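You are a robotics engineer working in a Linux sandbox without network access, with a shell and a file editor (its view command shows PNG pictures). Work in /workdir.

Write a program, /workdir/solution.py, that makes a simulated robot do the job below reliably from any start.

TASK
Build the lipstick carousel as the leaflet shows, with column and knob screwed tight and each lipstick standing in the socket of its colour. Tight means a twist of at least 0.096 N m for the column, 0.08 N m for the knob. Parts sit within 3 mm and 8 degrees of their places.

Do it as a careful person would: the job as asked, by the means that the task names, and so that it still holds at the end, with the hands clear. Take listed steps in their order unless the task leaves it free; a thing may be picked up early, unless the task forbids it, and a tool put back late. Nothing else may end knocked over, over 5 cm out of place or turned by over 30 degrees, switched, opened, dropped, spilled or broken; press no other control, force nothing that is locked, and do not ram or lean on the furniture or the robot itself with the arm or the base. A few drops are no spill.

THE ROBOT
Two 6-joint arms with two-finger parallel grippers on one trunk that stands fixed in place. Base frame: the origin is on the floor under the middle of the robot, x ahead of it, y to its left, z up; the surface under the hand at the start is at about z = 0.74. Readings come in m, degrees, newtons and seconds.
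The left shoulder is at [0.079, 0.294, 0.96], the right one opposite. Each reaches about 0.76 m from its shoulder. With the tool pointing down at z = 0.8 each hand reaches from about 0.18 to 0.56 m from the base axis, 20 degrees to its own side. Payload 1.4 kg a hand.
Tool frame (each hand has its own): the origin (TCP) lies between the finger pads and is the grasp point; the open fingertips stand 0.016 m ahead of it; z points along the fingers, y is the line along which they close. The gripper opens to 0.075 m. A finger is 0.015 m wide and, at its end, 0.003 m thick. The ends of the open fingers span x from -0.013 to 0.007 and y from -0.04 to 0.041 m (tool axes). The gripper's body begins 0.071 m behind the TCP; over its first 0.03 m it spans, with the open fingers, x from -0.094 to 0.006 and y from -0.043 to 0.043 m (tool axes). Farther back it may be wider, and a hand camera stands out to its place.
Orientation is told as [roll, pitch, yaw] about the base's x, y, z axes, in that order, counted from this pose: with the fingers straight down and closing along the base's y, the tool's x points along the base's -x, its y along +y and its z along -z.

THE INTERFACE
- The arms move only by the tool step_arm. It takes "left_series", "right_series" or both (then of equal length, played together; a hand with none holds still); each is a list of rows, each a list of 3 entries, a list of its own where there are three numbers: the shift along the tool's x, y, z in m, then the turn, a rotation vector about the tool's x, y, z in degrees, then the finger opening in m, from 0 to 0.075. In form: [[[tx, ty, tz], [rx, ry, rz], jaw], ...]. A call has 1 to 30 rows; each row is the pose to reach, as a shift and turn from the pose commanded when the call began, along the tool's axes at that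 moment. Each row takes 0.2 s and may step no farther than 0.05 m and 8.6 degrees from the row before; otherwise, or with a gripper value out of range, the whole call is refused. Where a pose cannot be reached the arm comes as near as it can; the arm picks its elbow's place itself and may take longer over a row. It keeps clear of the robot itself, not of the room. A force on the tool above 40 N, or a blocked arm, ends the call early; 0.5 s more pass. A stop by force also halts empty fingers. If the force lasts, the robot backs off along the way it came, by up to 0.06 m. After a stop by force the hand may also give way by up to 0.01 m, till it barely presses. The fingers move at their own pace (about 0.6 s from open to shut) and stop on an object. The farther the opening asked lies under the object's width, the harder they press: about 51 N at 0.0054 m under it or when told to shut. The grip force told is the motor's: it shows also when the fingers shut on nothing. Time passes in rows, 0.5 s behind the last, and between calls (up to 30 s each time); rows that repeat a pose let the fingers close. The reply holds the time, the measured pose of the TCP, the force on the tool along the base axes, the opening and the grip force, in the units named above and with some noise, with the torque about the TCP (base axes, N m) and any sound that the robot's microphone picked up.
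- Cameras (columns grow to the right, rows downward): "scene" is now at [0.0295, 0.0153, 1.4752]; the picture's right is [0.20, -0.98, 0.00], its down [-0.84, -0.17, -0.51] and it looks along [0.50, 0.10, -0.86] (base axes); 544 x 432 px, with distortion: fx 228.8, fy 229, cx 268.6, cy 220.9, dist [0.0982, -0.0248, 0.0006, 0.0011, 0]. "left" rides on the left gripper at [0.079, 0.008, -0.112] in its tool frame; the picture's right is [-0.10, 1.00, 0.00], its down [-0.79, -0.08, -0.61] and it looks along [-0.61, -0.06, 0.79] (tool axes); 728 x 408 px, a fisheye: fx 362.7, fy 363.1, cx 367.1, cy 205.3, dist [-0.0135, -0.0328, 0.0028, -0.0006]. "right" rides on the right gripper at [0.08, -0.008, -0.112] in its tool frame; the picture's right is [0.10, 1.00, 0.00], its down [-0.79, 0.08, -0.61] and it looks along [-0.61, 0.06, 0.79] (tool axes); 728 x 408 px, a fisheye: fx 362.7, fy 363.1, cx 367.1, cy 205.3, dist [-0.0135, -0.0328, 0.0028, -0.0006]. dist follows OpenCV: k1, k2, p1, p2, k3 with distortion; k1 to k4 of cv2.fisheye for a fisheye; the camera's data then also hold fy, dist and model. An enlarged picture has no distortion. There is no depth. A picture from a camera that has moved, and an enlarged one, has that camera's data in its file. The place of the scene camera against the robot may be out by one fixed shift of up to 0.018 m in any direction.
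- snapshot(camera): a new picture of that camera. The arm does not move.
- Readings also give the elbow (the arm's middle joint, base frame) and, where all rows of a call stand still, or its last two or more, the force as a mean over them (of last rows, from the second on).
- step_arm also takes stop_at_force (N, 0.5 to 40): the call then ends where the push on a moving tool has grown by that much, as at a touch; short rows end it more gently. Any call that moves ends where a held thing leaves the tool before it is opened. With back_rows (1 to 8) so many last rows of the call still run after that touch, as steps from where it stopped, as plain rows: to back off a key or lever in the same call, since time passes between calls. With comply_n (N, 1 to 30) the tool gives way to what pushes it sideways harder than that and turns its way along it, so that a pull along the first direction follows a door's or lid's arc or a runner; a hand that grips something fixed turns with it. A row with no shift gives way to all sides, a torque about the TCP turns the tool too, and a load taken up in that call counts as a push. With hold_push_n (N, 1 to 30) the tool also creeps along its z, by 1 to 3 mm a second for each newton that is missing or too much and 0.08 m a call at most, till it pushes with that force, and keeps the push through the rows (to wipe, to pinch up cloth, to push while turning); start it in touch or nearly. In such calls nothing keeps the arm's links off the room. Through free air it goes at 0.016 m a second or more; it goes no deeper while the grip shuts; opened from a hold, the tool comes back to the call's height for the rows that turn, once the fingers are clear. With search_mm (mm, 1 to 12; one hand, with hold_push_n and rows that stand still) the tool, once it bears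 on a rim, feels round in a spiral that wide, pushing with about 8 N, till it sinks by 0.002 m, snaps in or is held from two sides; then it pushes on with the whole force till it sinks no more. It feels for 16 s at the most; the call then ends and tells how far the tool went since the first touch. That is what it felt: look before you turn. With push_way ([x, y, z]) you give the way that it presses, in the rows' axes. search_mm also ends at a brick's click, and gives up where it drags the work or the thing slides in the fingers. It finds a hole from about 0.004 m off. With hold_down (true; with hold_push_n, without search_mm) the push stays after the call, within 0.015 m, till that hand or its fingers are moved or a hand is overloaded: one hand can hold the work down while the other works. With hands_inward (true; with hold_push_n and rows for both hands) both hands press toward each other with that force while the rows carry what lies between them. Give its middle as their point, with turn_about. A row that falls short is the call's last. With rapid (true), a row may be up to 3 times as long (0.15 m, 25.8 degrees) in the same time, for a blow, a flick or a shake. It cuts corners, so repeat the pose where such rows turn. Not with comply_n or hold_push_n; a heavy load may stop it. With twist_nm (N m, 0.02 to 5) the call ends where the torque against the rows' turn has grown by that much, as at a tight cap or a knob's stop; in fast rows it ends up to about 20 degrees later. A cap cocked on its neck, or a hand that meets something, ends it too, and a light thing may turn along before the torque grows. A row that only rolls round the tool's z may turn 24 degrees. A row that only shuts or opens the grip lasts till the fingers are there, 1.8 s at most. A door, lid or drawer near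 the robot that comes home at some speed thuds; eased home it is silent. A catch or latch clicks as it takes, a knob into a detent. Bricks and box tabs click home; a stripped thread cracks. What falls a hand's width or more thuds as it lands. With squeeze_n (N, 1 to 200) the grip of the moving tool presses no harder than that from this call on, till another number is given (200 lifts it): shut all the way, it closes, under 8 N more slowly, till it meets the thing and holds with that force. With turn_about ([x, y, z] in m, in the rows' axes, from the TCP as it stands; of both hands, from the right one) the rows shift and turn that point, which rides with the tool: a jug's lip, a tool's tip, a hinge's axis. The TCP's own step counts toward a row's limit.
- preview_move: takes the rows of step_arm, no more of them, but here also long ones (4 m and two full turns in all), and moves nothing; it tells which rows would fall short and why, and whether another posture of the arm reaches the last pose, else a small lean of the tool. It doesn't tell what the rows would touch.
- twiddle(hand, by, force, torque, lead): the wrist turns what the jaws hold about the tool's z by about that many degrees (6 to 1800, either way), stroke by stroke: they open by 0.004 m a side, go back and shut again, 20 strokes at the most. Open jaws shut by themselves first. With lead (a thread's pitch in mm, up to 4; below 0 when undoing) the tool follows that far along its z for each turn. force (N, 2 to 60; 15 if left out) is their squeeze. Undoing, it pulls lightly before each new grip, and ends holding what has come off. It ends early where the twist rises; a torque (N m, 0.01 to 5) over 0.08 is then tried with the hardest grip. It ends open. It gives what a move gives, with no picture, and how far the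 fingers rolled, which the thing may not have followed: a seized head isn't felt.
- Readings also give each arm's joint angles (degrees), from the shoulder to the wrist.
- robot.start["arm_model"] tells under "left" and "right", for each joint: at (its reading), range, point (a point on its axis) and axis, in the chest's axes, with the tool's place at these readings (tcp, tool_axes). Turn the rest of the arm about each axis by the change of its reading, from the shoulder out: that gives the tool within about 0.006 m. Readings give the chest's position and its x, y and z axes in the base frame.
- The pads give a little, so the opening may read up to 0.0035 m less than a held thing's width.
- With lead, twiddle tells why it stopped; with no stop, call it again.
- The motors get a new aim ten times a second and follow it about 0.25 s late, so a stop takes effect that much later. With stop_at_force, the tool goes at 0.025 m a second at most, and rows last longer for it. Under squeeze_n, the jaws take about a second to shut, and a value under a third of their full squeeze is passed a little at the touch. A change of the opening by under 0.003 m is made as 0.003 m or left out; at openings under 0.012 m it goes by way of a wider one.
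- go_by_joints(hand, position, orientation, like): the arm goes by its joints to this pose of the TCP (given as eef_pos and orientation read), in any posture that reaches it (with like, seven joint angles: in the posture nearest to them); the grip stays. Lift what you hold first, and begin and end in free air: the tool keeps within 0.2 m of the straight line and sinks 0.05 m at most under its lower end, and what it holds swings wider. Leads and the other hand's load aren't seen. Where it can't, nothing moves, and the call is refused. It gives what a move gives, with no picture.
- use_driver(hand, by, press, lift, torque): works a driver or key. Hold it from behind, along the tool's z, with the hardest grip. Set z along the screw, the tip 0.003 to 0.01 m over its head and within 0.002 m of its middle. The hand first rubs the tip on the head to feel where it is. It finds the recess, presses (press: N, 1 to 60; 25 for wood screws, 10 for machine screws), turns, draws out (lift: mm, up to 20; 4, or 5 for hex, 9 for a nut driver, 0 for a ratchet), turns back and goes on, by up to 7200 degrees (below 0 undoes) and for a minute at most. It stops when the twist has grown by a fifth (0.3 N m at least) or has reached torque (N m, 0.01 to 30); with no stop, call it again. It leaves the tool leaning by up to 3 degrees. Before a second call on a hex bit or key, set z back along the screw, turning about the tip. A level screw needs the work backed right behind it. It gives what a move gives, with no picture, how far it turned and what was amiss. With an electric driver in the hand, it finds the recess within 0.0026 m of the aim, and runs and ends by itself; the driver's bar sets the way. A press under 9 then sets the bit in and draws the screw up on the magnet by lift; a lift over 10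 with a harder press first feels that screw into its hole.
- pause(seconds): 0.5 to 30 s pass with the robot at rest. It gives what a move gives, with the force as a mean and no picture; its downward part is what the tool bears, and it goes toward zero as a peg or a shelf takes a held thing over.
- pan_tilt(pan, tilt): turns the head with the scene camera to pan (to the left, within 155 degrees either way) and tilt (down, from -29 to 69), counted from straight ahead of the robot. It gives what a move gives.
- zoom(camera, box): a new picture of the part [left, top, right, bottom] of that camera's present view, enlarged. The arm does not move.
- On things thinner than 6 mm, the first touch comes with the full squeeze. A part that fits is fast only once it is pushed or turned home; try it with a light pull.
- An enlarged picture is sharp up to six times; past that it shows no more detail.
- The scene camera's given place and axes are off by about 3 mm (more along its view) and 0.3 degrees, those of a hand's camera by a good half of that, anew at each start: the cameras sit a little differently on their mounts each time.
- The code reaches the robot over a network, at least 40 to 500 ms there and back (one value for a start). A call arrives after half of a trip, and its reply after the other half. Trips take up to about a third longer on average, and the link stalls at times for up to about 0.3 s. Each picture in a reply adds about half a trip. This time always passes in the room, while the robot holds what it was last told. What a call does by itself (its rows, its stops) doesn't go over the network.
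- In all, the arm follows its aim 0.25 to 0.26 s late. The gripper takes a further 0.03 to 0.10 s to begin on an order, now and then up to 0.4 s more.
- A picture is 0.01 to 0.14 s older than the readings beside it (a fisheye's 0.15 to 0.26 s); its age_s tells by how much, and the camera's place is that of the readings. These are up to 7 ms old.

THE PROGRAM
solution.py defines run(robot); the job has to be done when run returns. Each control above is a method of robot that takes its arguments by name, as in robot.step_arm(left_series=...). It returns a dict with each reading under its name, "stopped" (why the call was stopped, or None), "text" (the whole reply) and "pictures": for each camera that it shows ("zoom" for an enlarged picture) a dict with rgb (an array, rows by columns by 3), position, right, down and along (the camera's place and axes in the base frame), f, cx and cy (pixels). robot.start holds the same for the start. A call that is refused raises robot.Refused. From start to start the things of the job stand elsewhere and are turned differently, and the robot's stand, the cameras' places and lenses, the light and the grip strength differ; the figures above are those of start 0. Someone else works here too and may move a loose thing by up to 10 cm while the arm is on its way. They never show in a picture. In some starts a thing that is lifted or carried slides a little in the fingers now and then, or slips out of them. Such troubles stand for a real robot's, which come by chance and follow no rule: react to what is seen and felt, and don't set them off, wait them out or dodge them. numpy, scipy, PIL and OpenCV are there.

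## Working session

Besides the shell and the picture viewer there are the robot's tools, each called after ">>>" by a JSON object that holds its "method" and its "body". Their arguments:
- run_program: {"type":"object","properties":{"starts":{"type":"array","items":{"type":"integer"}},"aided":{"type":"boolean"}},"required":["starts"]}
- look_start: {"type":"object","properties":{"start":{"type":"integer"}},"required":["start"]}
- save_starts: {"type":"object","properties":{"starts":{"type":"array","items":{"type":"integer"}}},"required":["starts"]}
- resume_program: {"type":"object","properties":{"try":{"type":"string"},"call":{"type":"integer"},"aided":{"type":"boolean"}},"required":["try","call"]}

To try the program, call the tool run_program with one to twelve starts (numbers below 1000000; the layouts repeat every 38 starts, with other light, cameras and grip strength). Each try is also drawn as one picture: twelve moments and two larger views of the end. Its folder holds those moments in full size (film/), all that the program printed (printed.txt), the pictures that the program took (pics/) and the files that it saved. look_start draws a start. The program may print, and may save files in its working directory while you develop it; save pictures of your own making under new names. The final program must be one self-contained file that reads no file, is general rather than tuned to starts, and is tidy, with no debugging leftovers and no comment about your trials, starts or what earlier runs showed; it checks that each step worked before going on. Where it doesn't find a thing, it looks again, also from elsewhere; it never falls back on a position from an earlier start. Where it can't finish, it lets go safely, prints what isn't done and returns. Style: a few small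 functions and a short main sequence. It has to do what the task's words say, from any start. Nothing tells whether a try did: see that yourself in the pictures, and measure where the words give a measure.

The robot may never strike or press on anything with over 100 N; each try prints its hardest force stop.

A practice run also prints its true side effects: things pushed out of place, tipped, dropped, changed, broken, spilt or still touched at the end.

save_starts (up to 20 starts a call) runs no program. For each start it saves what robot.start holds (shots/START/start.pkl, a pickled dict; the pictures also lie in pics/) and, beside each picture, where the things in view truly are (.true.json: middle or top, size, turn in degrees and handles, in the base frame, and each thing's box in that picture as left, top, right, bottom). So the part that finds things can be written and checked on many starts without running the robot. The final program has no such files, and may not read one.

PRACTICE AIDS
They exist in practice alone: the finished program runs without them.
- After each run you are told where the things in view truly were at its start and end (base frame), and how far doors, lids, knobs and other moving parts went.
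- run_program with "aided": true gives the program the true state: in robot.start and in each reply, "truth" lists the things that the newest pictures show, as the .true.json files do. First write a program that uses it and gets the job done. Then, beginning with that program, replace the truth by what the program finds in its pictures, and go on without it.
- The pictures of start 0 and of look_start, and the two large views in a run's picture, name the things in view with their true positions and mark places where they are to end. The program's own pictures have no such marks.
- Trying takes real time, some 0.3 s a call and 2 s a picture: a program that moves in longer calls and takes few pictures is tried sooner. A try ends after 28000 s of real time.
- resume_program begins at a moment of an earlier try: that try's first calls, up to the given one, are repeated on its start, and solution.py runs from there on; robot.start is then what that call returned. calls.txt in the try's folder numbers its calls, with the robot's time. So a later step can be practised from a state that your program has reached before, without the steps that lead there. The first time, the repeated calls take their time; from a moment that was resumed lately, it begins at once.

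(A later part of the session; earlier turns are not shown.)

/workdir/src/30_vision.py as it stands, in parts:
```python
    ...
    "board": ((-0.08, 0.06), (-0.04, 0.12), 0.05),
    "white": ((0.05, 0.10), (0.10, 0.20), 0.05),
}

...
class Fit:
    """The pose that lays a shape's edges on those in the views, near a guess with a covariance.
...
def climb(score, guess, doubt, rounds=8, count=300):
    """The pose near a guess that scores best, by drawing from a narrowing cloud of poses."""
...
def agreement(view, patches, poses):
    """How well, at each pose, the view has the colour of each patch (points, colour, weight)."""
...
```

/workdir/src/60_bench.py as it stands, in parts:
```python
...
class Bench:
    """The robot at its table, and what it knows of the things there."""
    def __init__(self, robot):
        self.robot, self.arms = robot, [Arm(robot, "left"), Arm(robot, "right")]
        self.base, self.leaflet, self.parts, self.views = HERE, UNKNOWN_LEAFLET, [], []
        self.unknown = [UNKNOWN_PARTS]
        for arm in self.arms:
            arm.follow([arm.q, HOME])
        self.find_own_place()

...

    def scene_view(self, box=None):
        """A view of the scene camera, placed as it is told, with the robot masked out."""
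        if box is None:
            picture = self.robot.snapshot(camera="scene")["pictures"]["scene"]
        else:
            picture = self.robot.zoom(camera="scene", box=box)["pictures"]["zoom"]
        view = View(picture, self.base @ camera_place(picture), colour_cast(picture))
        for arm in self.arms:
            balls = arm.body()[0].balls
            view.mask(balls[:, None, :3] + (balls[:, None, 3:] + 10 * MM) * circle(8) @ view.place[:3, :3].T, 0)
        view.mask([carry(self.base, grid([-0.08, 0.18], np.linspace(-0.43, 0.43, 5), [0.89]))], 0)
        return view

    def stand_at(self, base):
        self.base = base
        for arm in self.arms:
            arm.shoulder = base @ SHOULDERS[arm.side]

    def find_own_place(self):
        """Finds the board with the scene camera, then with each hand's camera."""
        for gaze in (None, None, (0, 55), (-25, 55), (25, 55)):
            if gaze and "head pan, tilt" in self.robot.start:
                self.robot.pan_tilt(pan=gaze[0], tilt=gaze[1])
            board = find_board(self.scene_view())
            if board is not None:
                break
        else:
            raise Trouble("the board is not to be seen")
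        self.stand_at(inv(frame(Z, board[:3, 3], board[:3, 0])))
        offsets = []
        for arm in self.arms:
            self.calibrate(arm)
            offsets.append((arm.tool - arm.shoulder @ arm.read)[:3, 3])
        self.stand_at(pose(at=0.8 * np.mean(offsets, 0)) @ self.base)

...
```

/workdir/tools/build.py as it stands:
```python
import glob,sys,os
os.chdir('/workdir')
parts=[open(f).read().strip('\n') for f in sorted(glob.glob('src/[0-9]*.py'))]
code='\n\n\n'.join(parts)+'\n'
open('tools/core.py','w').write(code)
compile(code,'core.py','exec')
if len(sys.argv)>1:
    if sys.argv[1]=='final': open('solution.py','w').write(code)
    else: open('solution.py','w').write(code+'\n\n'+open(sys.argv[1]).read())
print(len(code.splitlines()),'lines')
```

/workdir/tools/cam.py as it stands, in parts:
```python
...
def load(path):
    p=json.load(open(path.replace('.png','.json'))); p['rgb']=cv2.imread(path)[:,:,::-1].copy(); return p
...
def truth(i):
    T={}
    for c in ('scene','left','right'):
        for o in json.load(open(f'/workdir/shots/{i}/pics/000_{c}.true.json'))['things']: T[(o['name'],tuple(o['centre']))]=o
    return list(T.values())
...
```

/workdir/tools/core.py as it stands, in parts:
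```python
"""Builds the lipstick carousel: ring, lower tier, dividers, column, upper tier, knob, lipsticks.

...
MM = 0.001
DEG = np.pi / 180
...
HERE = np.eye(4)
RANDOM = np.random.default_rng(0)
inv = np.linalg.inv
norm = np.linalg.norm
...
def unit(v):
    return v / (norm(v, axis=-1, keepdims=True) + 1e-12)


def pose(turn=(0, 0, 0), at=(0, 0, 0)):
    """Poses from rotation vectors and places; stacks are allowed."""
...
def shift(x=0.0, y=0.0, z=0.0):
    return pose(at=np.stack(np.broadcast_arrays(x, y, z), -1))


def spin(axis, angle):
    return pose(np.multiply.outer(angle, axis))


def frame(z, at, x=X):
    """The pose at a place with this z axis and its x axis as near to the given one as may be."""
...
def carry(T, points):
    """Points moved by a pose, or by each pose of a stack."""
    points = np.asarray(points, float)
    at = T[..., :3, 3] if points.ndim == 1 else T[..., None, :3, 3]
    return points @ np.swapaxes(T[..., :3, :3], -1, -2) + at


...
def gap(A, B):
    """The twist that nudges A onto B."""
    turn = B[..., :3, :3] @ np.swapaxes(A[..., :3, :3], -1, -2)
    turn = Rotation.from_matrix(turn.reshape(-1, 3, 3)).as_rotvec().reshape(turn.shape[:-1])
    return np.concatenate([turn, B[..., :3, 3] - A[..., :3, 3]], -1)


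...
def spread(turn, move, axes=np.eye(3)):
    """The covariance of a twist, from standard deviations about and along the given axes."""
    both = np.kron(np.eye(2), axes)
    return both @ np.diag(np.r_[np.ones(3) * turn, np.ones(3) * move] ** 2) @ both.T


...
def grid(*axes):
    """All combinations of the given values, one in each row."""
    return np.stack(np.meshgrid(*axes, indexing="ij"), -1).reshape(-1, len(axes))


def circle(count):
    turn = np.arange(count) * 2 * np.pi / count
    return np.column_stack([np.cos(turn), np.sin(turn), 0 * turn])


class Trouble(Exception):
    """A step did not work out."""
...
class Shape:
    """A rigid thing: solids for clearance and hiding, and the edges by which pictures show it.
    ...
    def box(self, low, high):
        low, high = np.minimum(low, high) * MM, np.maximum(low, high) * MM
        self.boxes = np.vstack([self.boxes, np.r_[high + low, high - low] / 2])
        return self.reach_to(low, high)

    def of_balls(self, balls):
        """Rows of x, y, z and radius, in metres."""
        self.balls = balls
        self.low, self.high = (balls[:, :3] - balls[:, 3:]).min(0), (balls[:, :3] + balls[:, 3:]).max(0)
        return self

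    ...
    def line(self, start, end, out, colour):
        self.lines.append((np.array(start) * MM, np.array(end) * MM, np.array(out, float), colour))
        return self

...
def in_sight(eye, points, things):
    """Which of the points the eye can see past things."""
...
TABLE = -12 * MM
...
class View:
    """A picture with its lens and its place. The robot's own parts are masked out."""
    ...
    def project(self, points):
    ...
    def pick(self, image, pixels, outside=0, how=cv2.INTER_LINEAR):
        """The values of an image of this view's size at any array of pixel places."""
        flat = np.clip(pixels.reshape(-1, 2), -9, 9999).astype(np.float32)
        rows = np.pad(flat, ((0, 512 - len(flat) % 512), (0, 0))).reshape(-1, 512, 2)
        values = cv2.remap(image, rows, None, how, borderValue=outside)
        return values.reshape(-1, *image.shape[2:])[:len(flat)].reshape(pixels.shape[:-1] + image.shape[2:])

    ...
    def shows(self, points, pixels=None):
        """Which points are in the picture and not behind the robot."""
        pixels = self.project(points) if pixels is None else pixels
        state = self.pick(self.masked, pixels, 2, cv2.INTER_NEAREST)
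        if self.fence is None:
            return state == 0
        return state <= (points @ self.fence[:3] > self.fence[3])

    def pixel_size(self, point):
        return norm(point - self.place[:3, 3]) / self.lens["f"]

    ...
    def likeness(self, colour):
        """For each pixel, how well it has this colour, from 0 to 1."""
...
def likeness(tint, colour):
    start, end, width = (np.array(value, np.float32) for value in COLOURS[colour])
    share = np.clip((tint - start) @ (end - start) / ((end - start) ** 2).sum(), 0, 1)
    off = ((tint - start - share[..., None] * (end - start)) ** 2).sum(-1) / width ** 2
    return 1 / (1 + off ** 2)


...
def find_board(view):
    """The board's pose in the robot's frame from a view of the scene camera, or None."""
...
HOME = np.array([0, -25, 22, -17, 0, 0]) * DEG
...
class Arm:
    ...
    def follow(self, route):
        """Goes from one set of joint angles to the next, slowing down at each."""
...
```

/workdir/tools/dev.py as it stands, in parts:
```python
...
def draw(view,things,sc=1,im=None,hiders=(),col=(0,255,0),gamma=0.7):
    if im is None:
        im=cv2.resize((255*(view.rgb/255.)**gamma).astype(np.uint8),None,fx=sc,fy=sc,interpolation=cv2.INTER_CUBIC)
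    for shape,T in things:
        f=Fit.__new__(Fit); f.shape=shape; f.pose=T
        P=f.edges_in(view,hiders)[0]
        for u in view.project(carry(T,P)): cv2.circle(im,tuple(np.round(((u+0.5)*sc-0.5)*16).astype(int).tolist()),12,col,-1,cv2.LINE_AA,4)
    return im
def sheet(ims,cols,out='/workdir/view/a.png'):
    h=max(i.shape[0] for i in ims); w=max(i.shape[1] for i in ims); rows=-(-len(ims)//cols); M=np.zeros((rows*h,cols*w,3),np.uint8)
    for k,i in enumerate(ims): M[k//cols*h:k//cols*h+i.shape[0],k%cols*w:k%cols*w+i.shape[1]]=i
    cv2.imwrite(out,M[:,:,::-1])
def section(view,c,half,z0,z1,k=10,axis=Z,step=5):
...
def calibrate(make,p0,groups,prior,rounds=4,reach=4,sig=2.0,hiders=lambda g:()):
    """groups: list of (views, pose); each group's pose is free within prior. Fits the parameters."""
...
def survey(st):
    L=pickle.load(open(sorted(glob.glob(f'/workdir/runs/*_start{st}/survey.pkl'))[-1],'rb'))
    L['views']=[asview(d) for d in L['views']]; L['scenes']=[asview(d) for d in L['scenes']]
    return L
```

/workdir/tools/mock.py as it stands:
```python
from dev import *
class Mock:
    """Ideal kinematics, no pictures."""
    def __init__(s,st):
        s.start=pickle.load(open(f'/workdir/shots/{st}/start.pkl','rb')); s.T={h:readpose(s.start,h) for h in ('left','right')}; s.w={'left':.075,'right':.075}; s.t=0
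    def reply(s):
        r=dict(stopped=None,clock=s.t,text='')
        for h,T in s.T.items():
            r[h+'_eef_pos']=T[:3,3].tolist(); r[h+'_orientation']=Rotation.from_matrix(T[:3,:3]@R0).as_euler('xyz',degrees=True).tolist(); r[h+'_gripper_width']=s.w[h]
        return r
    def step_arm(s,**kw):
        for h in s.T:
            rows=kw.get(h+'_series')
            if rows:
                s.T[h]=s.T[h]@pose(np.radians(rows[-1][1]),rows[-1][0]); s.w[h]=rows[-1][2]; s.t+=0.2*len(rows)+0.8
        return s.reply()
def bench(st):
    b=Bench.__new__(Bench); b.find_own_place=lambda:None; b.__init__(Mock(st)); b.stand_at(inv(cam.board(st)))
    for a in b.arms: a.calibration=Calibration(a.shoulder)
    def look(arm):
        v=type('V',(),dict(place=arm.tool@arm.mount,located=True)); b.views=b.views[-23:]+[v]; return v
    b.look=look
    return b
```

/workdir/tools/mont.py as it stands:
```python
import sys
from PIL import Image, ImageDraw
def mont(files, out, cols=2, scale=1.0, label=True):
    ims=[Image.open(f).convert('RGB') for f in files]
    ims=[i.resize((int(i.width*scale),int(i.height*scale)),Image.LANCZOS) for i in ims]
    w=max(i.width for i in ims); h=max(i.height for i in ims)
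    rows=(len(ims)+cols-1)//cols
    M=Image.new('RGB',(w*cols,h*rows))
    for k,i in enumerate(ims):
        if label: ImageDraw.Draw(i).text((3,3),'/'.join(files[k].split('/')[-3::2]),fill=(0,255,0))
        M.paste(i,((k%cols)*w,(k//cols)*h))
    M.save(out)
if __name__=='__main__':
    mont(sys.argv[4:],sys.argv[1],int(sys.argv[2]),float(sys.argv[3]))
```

```bash
cd /workdir && export PYTHONPATH=$PYTHONPATH:/workdir/tools OMP_NUM_THREADS=1 && ls runs/010_start1/pics runs/010_start6/pics | head -40; cat runs/010_start1/calls.txt | cut -c1-150; python3 tools/mont.py view/a.png 3 0.9 $(ls runs/010_start1/pics/*scene.png | head -3) $(ls runs/010_start6/pics/*scene.png | head -3)
```

```text
runs/010_start1/pics:
000_left.json
000_left.png
000_right.json
000_right.png
000_scene.json
000_scene.png
004_scene.json
004_scene.png
005_scene.json
005_scene.png
006_scene.json
006_scene.png
007_scene.json
007_scene.png
008_scene.json
008_scene.png

runs/010_start6/pics:
000_left.json
000_left.png
000_right.json
000_right.png
000_scene.json
000_scene.png
004_scene.json
004_scene.png
005_scene.json
005_scene.png
006_scene.json
006_scene.png
007_scene.json
007_scene.png
008_scene.json
008_scene.png
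1 3.6 s step_arm
2 7.6 s step_arm
3 7.9 s snapshot
4 9.2 s snapshot
5 10.6 s snapshot
6 11.9 s snapshot
7 13.2 s snapshot
```

View /workdir/view/a.png

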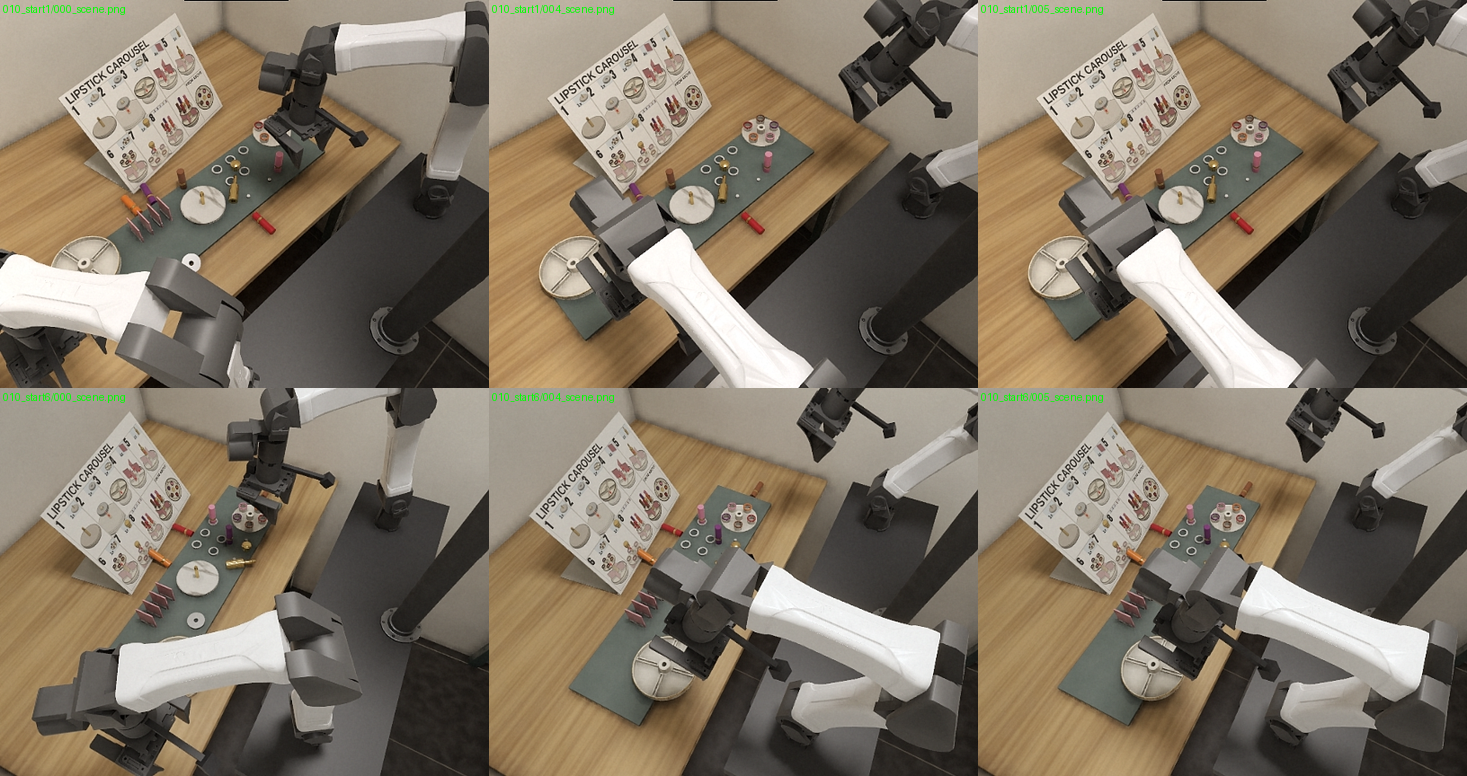

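```bash
cd /workdir && export PYTHONPATH=$PYTHONPATH:/workdir/tools OMP_NUM_THREADS=1 && python3 - <<'E'
s=open('src/60_bench.py').read()
a=s.index('    def scene_view(self, box=None):'); b=s.index('        view = View(picture, self.base @ camera_place')
s=s[:a]+'''    def scene_view(self, reply):
        """The scene camera's view in a reply, placed as it is told, with the robot masked out."""
        picture = reply["pictures"]["scene"]
'''+s[b:]
s=s.replace('''        for arm in self.arms:
            arm.follow([arm.q, HOME])
        self.find_own_place()''','''        self.find_own_place()''')
a=s.index('        for gaze in (None, None'); b=s.index('        self.stand_at(inv(frame(Z')
s=s[:a]+'''        board = find_board(self.scene_view(self.robot.start))
        for arm in self.arms:
            arm.follow([arm.q, HOME])
        for pan in (0, 30, -15):
            if board is None:
                self.arms[0].follow([self.arms[0].q, HOME + [pan * DEG, 0, 0, 0, 0, 0]])
                if "head pan, tilt" in self.robot.start:
                    self.robot.pan_tilt(pan=pan, tilt=55)
                board = find_board(self.scene_view(self.robot.snapshot(camera="scene")))
        if board is None:
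            raise Trouble("the board is not to be seen")
'''+s[b:]
open('src/60_bench.py','w').write(s)
s=open('tools/mock.py').read()
s=s.replace("b.__init__(Mock(st));","b.__init__(Mock(st)); [a.follow([a.q,HOME]) for a in b.arms];")
open('tools/mock.py','w').write(s)
E
python3 tools/build.py; cat > /tmp/t3.py <<'E'
from mock import *
for st in list(range(20))+list(range(38,44)):
    b=Bench.__new__(Bench); b.find_own_place=lambda:None; b.__init__(Mock(st))
    B=find_board(b.scene_view(b.robot.start))
    print(st,None if B is None else (gap(B,cam.board(st))/np.r_[[DEG]*3,[MM]*3]).round().astype(int),end='; ')
E
python3 /tmp/t3.py; sed -n 1,60p tools/cam.py | grep -n "def \|json" ; python3 -c "
import cam,json
print(json.dumps(cam.truth(4))[:900])"
```

```text
1079 lines
0 None; 1 [  0   0   0   6 -17   1]; 2 [  0   0   0 -16  -4   0]; 3 [  0   0   0 -10   6  -8]; 4 [  0   0   0 -12  -3  -3]; 5 [ 0  0  0  9  0 -2]; 6 [  0   0   0 -15  -6  -2]; 7 [ 0  0  0 -5 -5 -5]; 8 [ 0  0  0 10 -3 -7]; 9 [ 0  0  0 -7 -7 -7]; 10 [  0   0   0   5 -14   0]; 11 [ 0  0  0 -6 12 -2]; 12 [ 0  0  0 -8 14  1]; 13 [  0   0   0  -2 -18  -7]; 14 [  0   0   0 -11  -4   2]; 15 None; 16 [  0   0   0 -13   9  -7]; 17 [ 0  0  0  9 -2 -8]; 18 [  0   0   0 -10  -1  -7]; 19 [  0   0   0 -15   3  -1]; 38 [ 0  0  0 10  1 -3]; 39 [  0   0   0  -9 -10  -4]; 40 None; 41 None; 42 [ 0  0  0  8  3 -6]; 43 [ 0  0  0  4 10 -7]; 1:import numpy as np, json, pickle, cv2
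3:def load(path):
4:    p=json.load(open(path.replace('.png','.json'))); p['rgb']=cv2.imread(path)[:,:,::-1].copy(); return p
5:def campose(p):
8:def proj(p,X,T=None):
22:def ray(p,uv,T=None):
30:def onplane(p,uv,z,T=None):
33:def truth(i):
36:        for o in json.load(open(f'/workdir/shots/{i}/pics/000_{c}.true.json'))['things']: T[(o['name'],tuple(o['centre']))]=o
38:def board(i):
42:def ortho(p,T,z,xr,yr,res):
[{"name": "bearing ring", "centre": [0.45, 0.18, 0.756], "size": [0.048, 0.048, 0.008], "yaw": 31.0, "tilt": 0, "foot_top_z": [0.752, 0.76], "box": [533, 213, 565, 241]}, {"name": "lower tier", "centre": [0.45, 0.357, 0.767], "size": [0.156, 0.156, 0.03], "yaw": -171.0, "tilt": 0, "foot_top_z": [0.752, 0.782], "box": [588, 198, 667, 281]}, {"name": "divider", "centre": [0.528, 0.218, 0.782], "size": [0.05, 0.003, 0.06], "yaw": 0.0, "tilt": 0, "foot_top_z": [0.752, 0.812], "box": [549, 252, 568, 285]}, {"name": "divider", "centre": [0.528, 0.188, 0.782], "size": [0.05, 0.003, 0.06], "yaw": 0.0, "tilt": 0, "foot_top_z": [0.752, 0.812]}, {"name": "divider", "centre": [0.528, 0.158, 0.782], "size": [0.05, 0.003, 0.06], "yaw": 0.0, "tilt": 0, "foot_top_z": [0.752, 0.812]}, {"name": "divider", "centre": [0.528, 0.128, 0.782], "size": [0.05, 0.003, 0.06], "yaw": 0.0, "tilt": 0, "foot_top_z": [0
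```

```bash
cd /workdir && export PYTHONPATH=$PYTHONPATH:/workdir/tools OMP_NUM_THREADS=1 && cat >> tools/dev.py <<'E'
SURVEYED=[0,2,3,4,5,7,8,9,10,11,12,13,16]
def true_parts(st):
    Bi=inv(cam.board(st)); out=[]
    for o in cam.truth(st):
        if o['name'] in('bearing ring','lower tier','divider','upper tier','lipstick','column','knob'):
            out.append((o['name'],carry(Bi,o['centre']),o['tilt'],o['yaw']+np.degrees(np.arctan2(Bi[1,0],Bi[0,0]))))
    return out
def crop(v,c,half=0.045,n=120):
    e=v.place[:3,3]; F=frame(c-e,c,v.place[:3,0]); g=np.linspace(-half,half,n)
    P=carry(F,np.stack([*np.meshgrid(g,g),np.zeros((n,n))],-1).reshape(-1,3)).reshape(n,n,3)
    return v.pick(v.rgb,v.project(P),how=cv2.INTER_CUBIC)
E
cat > /tmp/t4.py <<'E'
from dev import *
ims=[np.full((500,500,3),255,np.uint8) for _ in range(6)]
def pt(t): return (int(60+t[0]*200),int(330-t[1]*200))
for im in ims:
    for a in np.arange(0,2.2,.25): cv2.line(im,pt((a,-1)),pt((a,2)),(220,220,220)); cv2.putText(im,'%.2f'%a,(pt((a,0))[0]-12,495),0,.35,(0,0,0))
    for a in np.arange(-.75,1.7,.25): cv2.line(im,pt((-1,a)),pt((3,a)),(220,220,220)); cv2.putText(im,'%.2f'%a,(0,pt((0,a))[1]),0,.35,(0,0,0))
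D={}
for st in SURVEYED:
    L=survey(st); tp=true_parts(st)
    for v in L['views']:
        if not v.located: continue
        v.likeness('wood'); e=v.place[:3,3]
        blockers=[(Shape().of_balls(np.array([[*c,{'lower tier':.03,'upper tier':.02,'divider':.035,'lipstick':.03}.get(n,.02)]])),HERE) for n,c,_,_ in tp]
        items=[(n,c,t,i) for i,(n,c,t,_) in enumerate(tp)]+[('wood',np.array([x,y,-.012]),0,-1) for x in(-.2,.125) for y in(-.45,-.3,.3,.45)]
        for n,c,t,i in items:
            P=c+RANDOM.normal(0,.003,(6,3))
            if n=='lipstick' and t<5: P+=.012*Z
            if n=='bearing ring': P=c+.014*circle(6)+.003*Z
            if n=='divider': P=P+.02*Z
            if n in('lower tier','upper tier'): P=c+.024*circle(6)-.007*Z
            if not v.shows(P).all() or norm(c-e)>.4: continue
            if not in_sight(e,c[None],[b for k,b in enumerate(blockers) if k!=i and (n!='divider' or tp[k][0]!='divider')])[0]: continue
            u=v.project(P); T=v.pick(v.maps['tint'],u); rgb=v.pick(v.rgb,u)
            k={'lipstick':0,'divider':1,'column':2,'knob':3,'wood':5}.get(n,4)
            D.setdefault(n,[]).append(np.c_[T,rgb,np.full(len(T),st)])
            for t_,c_ in zip(T,rgb): cv2.circle(ims[k],pt(t_),1,tuple(int(x) for x in c_),-1)
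for n in D: D[n]=np.vstack(D[n]); print(n,np.percentile(D[n][:,:2],[10,50,90],axis=0).T.ravel(),np.percentile(D[n][:,2:5].mean(1),[10,50,90]))
pickle.dump(D,open('/tmp/tints.pkl','wb'))
sheet(ims,3)
E
python3 /tmp/t4.py
```

```text
divider [0.24 0.38 0.51 0.02 0.07 0.16] [ 57.    81.33 144.33]
lipstick [ 0.42  0.68  1.34 -0.52  0.09  0.9 ] [ 36.67  59.33 107.  ]
column [0.13 0.21 0.35 0.36 0.56 0.84] [ 51.    95.67 152.97]
knob [0.06 0.18 0.37 0.18 0.53 0.83] [ 52.9  108.83 205.13]
bearing ring [0.02 0.05 0.09 0.05 0.08 0.11] [106.67 131.   158.9 ]
wood [0.18 0.24 0.28 0.35 0.41 0.47] [ 68.67 103.33 132.67]
upper tier [0.03 0.07 0.19 0.07 0.12 0.19] [ 79.47 134.83 174.47]
lower tier [0.04 0.07 0.1  0.09 0.14 0.18] [ 99.47 139.67 182.63]
```

View /workdir/view/a.png

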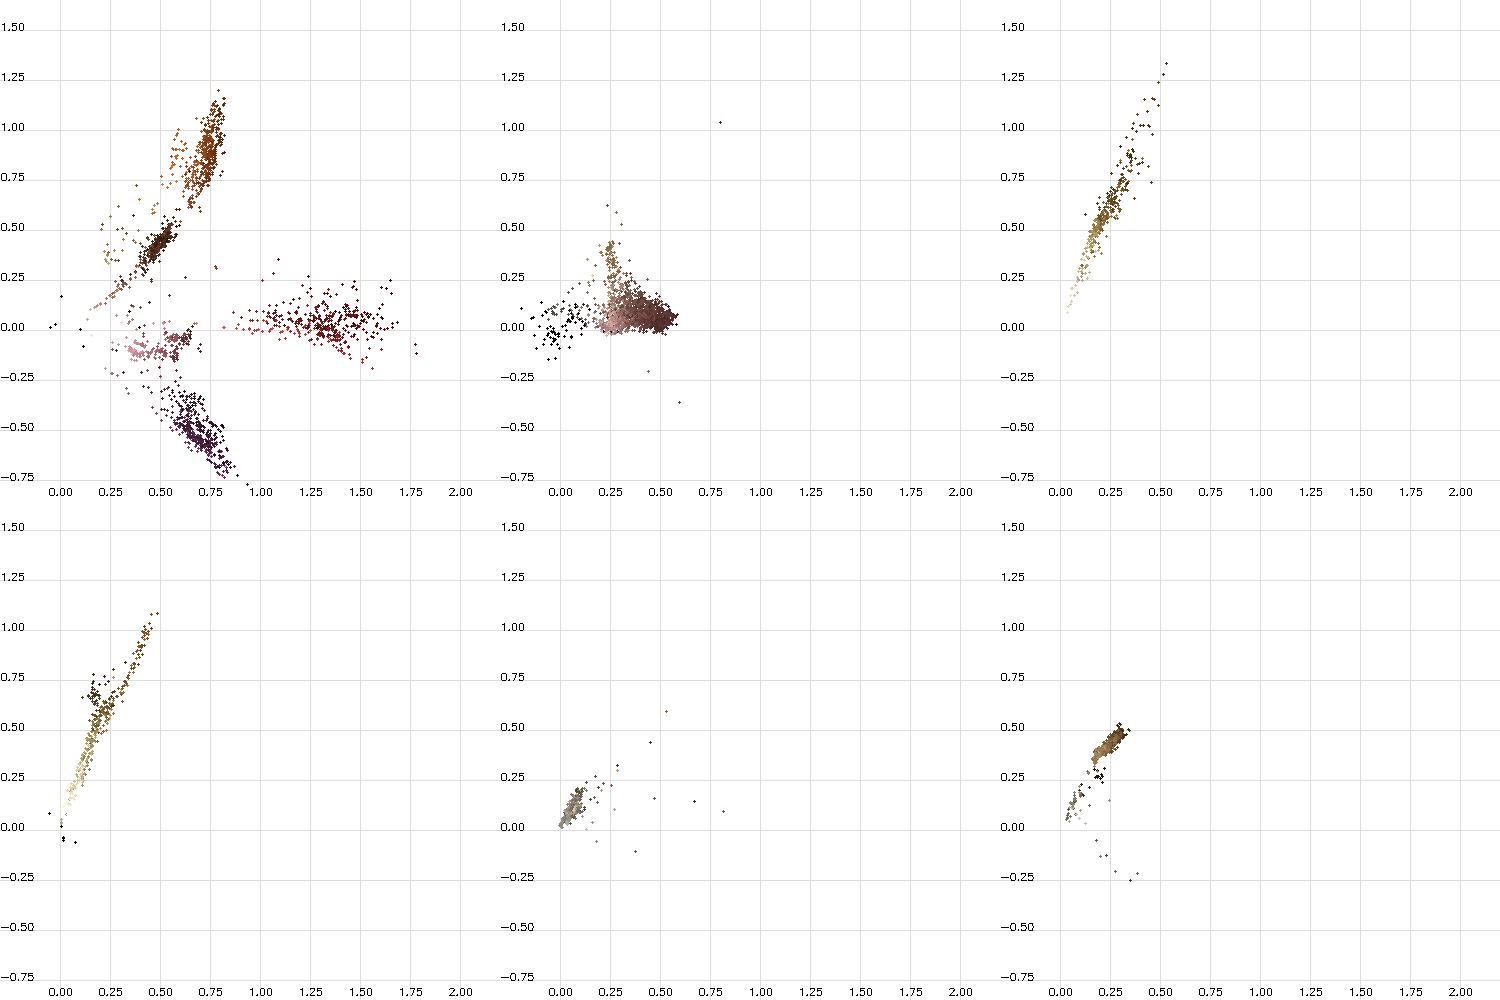

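```bash
cd /workdir && export PYTHONPATH=$PYTHONPATH:/workdir/tools OMP_NUM_THREADS=1 && python3 - <<'E'
s=open('src/30_vision.py').read()
s=s.replace('''    "white": ((0.05, 0.10), (0.10, 0.20), 0.05),
''','''    "white": ((0.04, 0.07), (0.10, 0.19), 0.05),
    "gold": ((0.12, 0.40), (0.42, 1.05), 0.065),
    "rose": ((0.26, 0.04), (0.53, 0.07), 0.07),
    "red": ((0.95, 0.03), (1.60, 0.03), 0.2),
    "orange": ((0.64, 0.68), (0.79, 1.10), 0.14),
    "brown": ((0.40, 0.30), (0.56, 0.52), 0.08),
    "pink": ((0.35, -0.10), (0.63, -0.07), 0.07),
    "purple": ((0.55, -0.32), (0.82, -0.68), 0.14),
''')
open('src/30_vision.py','w').write(s)
E
python3 tools/build.py; cat > /tmp/t5.py <<'E'
from dev import *
def mk(w=210,h=297,lift=0):
    s=Shape().box((0,-w,-1),(h,w,0))
    s.line((0,-w+5,0),(0,w-5,0),-X,'white').line((h,-w+5,0),(h,w-5,0),X,'any')
    for g in(-1,1): s.line((5,g*w,0),(h-5,g*w,0),g*Y,'white')
    return s
inside=np.vstack([grid([6,14],range(-200,201,20),[0]),grid(range(20,290,20),[-204,204],[0])])*MM
outside=np.vstack([grid([-8,-20],range(-200,201,20),[0]),grid(range(0,130,10),[-218,218],[0])])*MM
patches=[(inside,'white',1/len(inside)),(outside,'wood',1/len(outside))]
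G=[];ims=[]
for st in SURVEYED:
    t=time.process_time()
    L=survey(st); V=[v for v in L['views'] if v.located]
    def score(P): return sum(agreement(v,patches,P) for v in V)
    x,y,yaw=grid(np.arange(.11,.33,.012),np.arange(-.2,.21,.04),np.arange(-30,31,5)*DEG).T
    g=shift(x,y,TABLE)@spin(Z,yaw)@spin(Y,-45*DEG); g=g[score(g).argmax()]
    g=climb(score,g,spread([.1*DEG,4*DEG,3*DEG],[8*MM,25*MM,.1*MM]),count=150)
    f=Fit(mk(),g,spread([1*DEG,4*DEG,3*DEG],[8*MM,15*MM,3*MM]),V,reach=10*MM)
    e=Rotation.from_matrix(f.pose[:3,:3]).as_euler('xyz',degrees=True)
    print(st,f.pose[:3,3]/MM,e,round(f.share,2),round(time.process_time()-t,1)); G.append((V,f.pose))
    if len(ims)<4 and st in(0,4,7,12): v=max(V,key=lambda v:v.shows(carry(f.pose,inside)).sum()); ims.append(draw(v,[(mk(),f.pose)]))
sh,P=calibrate(mk,dict(w=210,h=297),G,spread([1*DEG,4*DEG,3*DEG],[8*MM,15*MM,3*MM]),sig=10)
sheet(ims,2)
E
python3 /tmp/t5.py
```

```text
1086 lines
0 [220.24 -19.57  -6.56] [  0.1  -60.35  -5.94] 0.9 1.3
2 [204.68  79.56  -5.94] [  0.27 -59.73   7.95] 0.9 1.2
3 [151.87 -72.58  -6.3 ] [  0.   -59.95  -0.43] 0.9 1.2
4 [165.58 111.29  -6.13] [  0.08 -60.12  -5.59] 0.76 1.3
5 [186.59 -67.72  -5.14] [  0.2  -56.63  -7.26] 0.71 1.2
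7 [216.02  26.48  -6.37] [ -0.26 -59.85   4.04] 0.92 0.9
8 [187.83  -2.87  -6.22] [  0.12 -59.86   3.49] 0.87 1.2
9 [189.51  16.74  -6.11] [  0.02 -58.97 -11.49] 0.8 1.3
10 [198.   -14.46  -6.31] [  0.05 -60.57   3.11] 0.85 1.3
11 [167.53  15.87  -6.27] [ -0.02 -60.05  -4.24] 0.9 1.3
12 [ 183.38 -125.64   -7.58] [ -2.59 -58.69  12.34] 0.44 1.3
13 [162.92 -14.07  -6.01] [ -0.02 -59.88   5.44] 0.82 1.3
16 [143.61  -8.1   -6.5 ] [  0.17 -60.15  -4.35] 0.83 1.4
median miss mm 0.256 share [0.77 0.85 0.91] {'w': (210.13, 0.02), 'h': (295.53, 0.14)}
```

View /workdir/view/a.png

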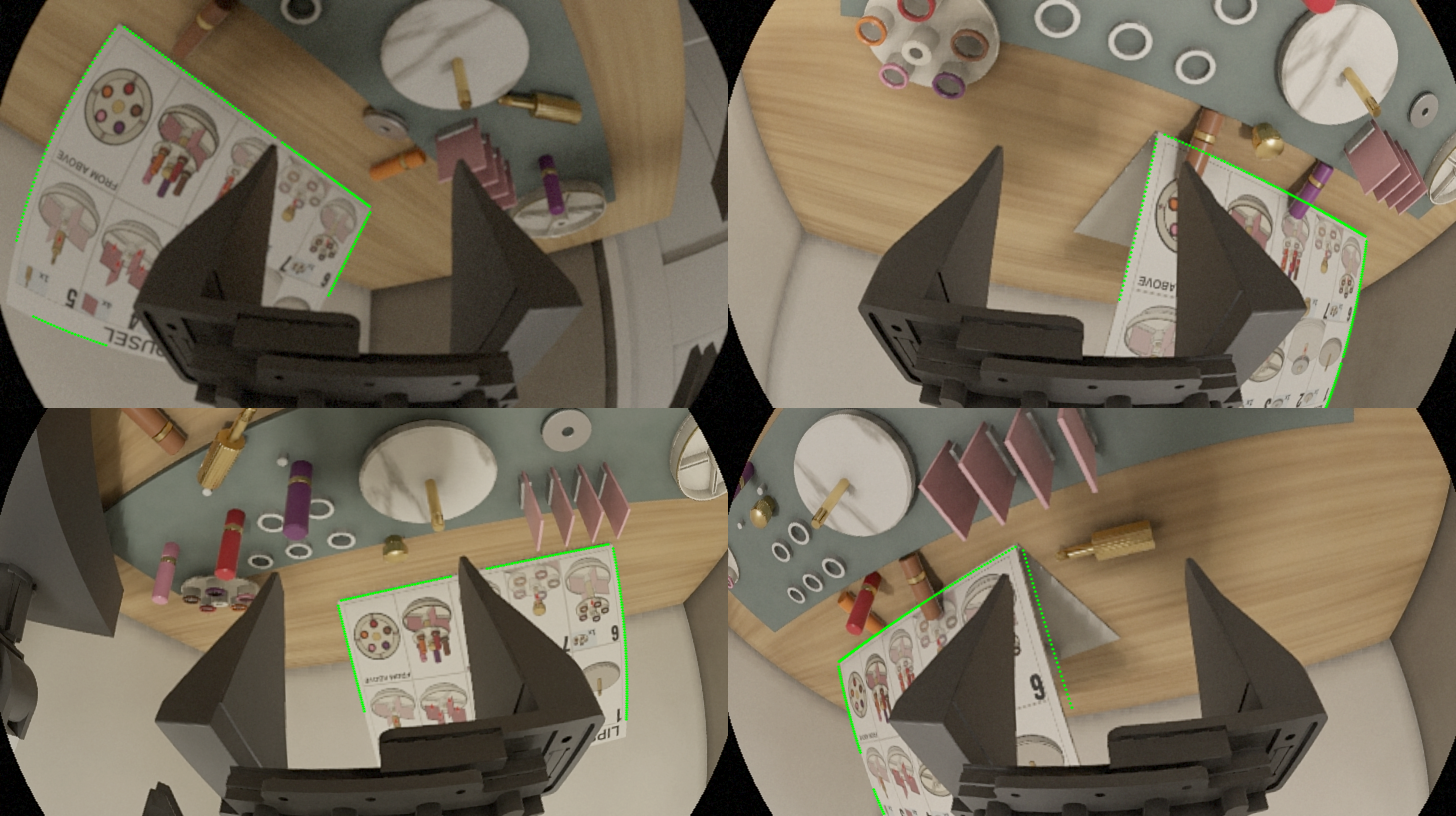

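```bash
cd /workdir && export PYTHONPATH=$PYTHONPATH:/workdir/tools OMP_NUM_THREADS=1; cat > /tmp/t6.py <<'E'
from dev import *
for n in ('knob','column','bearing ring','upper tier','lower tier'):
    print(n,[t for st in range(20) for m,c,t,y in true_parts(st) if m==n])
print([[t for m,c,t,y in true_parts(st) if m=='lipstick'] for st in range(20)])
ims=[]
for n,h in (('knob',.028),('column',.055)):
  for k in (0,1):
    for st in SURVEYED:
        L=survey(st); c=[c for m,c,t,y in true_parts(st) if m==n][0]
        V=sorted([v for v in L['views'] if v.located and v.shows(c+.02*circle(8)).all()],key=lambda v:norm(v.place[:3,3]-c))
        ims.append(crop(V[min(k,len(V)-1)],c,h,116))
sheet(ims,13)
E
python3 /tmp/t6.py; ls runs/006_start16/pics | tr '\n' ' '
```

```text
knob [0, 0, 0, 0, 0, 0, 0, 0, 0, 180, 180, 0, 0, 180, 0, 0, 180, 180, 90, 180]
column [90, 89, 90, 90, 90, 91, 90, 91, 90, 90, 90, 90, 90, 90, 86, 90, 0, 90, 90, 90]
bearing ring [26, 27, 0, 0, 0, 0, 0, 0, 0, 0, 0, 0, 0, 0, 24, 24, 0, 0, 21, 0]
upper tier [0, 0, 11, 0, 11, 0, 0, 10, 0, 0, 0, 0, 0, 0, 0, 0, 0, 9, 0, 0]
lower tier [0, 0, 0, 0, 0, 0, 0, 0, 0, 0, 0, 0, 0, 0, 0, 0, 0, 0, 0, 0]
[[0, 90, 0, 0, 90], [90, 90, 0, 90, 0], [90, 0, 0, 90, 0], [0, 0, 0, 0, 0], [0, 90, 0, 74, 56], [0, 0, 85, 90, 0], [90, 71, 0, 0, 90], [0, 90, 0, 0, 90], [90, 0, 0, 90, 0], [0, 0, 0, 90, 90], [0, 0, 90, 0, 0], [90, 0, 90, 0, 0], [0, 90, 90, 0, 72], [90, 0, 90, 0, 76], [0, 0, 90, 90, 90], [0, 0, 0, 0, 0], [0, 0, 0, 0, 0], [71, 90, 0, 0, 69], [0, 90, 0, 90, 0], [90, 0, 0, 0, 90]]
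000_left.json 000_left.png 000_right.json 000_right.png 000_scene.json 000_scene.png 003_left.json 003_left.png 005_zoom.json 005_zoom.png 007_left.json 007_left.png 008_zoom.json 008_zoom.png 011_left.json 011_left.png 012_zoom.json 012_zoom.png 014_left.json 014_left.png 015_zoom.json 015_zoom.png 018_left.json 018_left.png 019_zoom.json 019_zoom.png 021_left.json 021_left.png 022_zoom.json 022_zoom.png 025_left.json 025_left.png 026_zoom.json 026_zoom.png 028_left.json 028_left.png 029_zoom.json 029_zoom.png 032_left.json 032_left.png 033_zoom.json 033_zoom.png 035_left.json 035_left.png 036_zoom.json 036_zoom.png 039_left.json 039_left.png 040_zoom.json 040_zoom.png 044_right.json 044_right.png 045_zoom.json 045_zoom.png 047_right.json 047_right.png 048_zoom.json 048_zoom.png 051_right.json 051_right.png 052_zoom.json 052_zoom.png 054_right.json 054_right.png 055_zoom.json 055_zoom.png 058_right.json 058_right.png 059_zoom.json 059_zoom.png 061_right.json 061_right.png 062_zoom.json 062_zoom.png 065_right.json 065_right.png 066_zoom.json 066_zoom.png 068_right.json 068_right.png 069_zoom.json 069_zoom.png 
```

View /workdir/view/a.png

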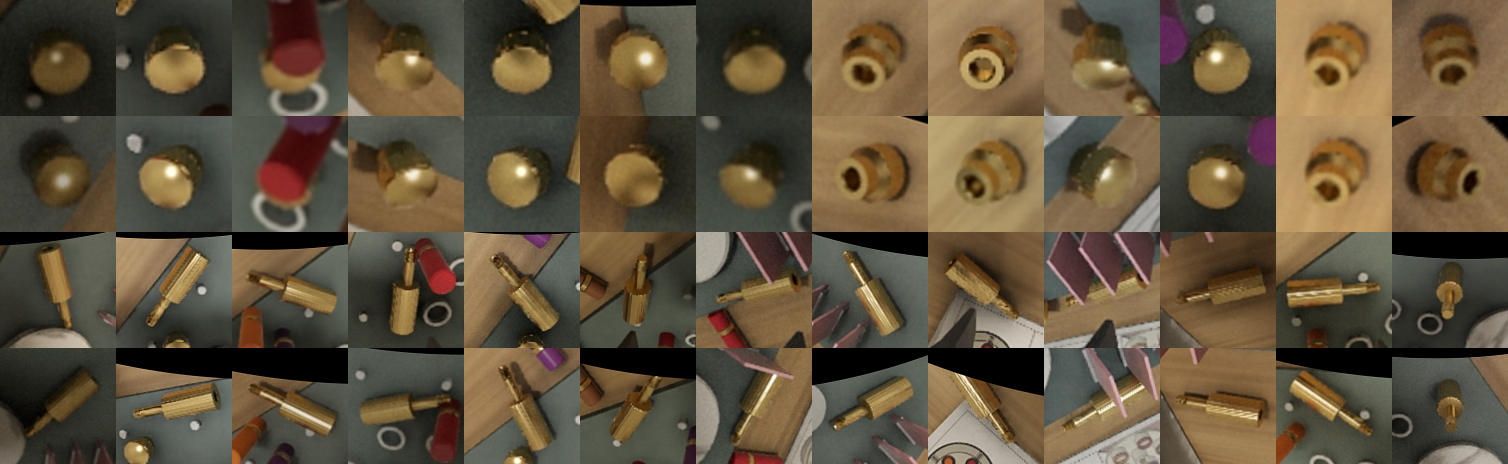

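```bash
cd /workdir && export PYTHONPATH=$PYTHONPATH:/workdir/tools OMP_NUM_THREADS=1 && cat > /tmp/t7.py <<'E'
from dev import *
D=pickle.load(open('/tmp/views.pkl','rb')); print(type(D),[ (k if isinstance(k,str) else type(k),) for k in D][:5])
oz=D['oz'] if isinstance(D,dict) else D[2]
print(type(oz),type(oz[0]),len(oz))
V=[]
for o in oz:
    if isinstance(o,View): V.append(o)
    elif isinstance(o,(tuple,list)): V+=[x for x in o if isinstance(x,View)]
    elif isinstance(o,dict): V+=[x for x in o.values() if isinstance(x,View)]
for v in V:
    if not hasattr(v,'fence'): v.fence=None
pickle.dump([vars(v) for v in V],open('/workdir/view/zooms16.pkl','wb'))
tp=true_parts(16); ims=[]
for n,z0,z1,h in(('knob',-22,28,24),('column',-5,100,24)):
    c=[c for m,c,t,y in tp if m==n][0]
    W=[v for v in V if v.shows(c+.02*circle(8)).all()]
    W.sort(key=lambda v:v.pixel_size(c)); print(n,[(round(v.pixel_size(c)/MM,2),round(np.degrees(np.arccos(unit(v.place[:3,3]-c)[2])))) for v in W[:5]])
    for v in W[:2]: ims.append(section(v,[c[0]/MM,c[1]/MM,0],h,z0,z1,8 if n=='knob' else 5))
sheet(ims,4)
E
python3 /tmp/t7.py
```

```text
<class 'tuple'> [(<class 'list'>,), (<class 'list'>,), (<class 'list'>,)]
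<class 'list'> <class 'dict'> 19
knob [(np.float64(0.66), 17), (np.float64(0.68), 23), (np.float64(0.71), 54), (np.float64(0.72), 56), (np.float64(0.73), 55)]
column [(np.float64(0.6), 36), (np.float64(0.6), 61), (np.float64(0.61), 61), (np.float64(0.61), 37), (np.float64(0.61), 61)]
```

View /workdir/view/a.png

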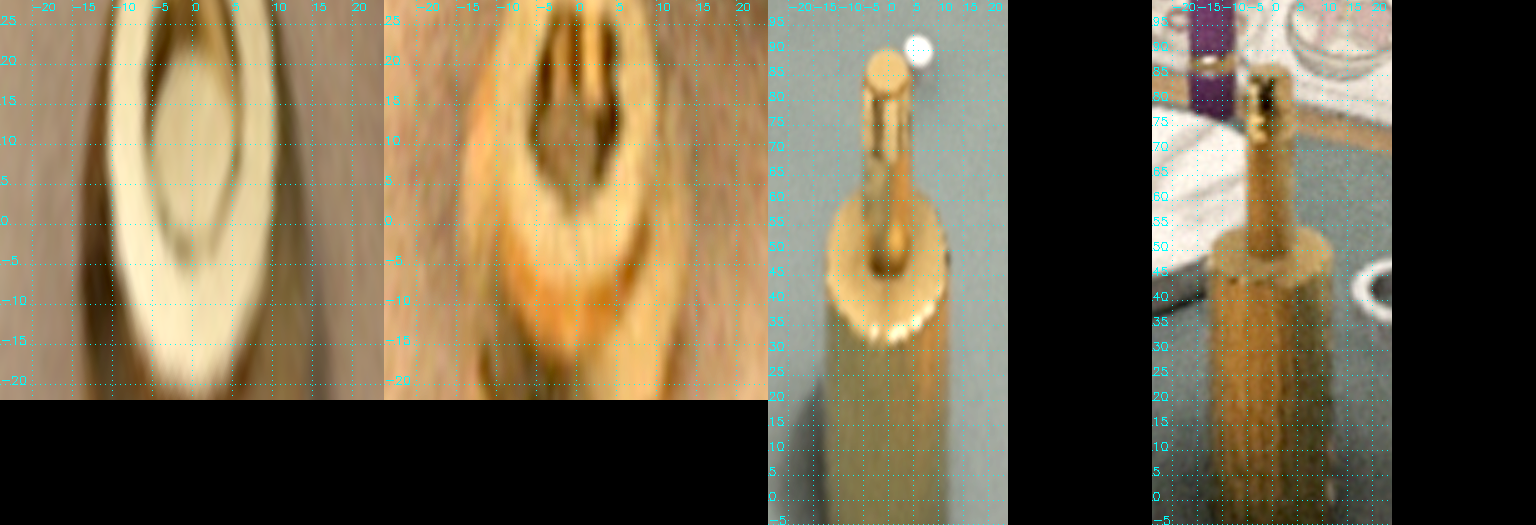

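```bash
cd /workdir && export PYTHONPATH=$PYTHONPATH:/workdir/tools OMP_NUM_THREADS=1 && python3 tools/mont.py view/a.png 8 0.25 runs/006_start16/pics/0{45,48,52,55,59,62,66,69}_zoom.png
```

```text
(no output)
```

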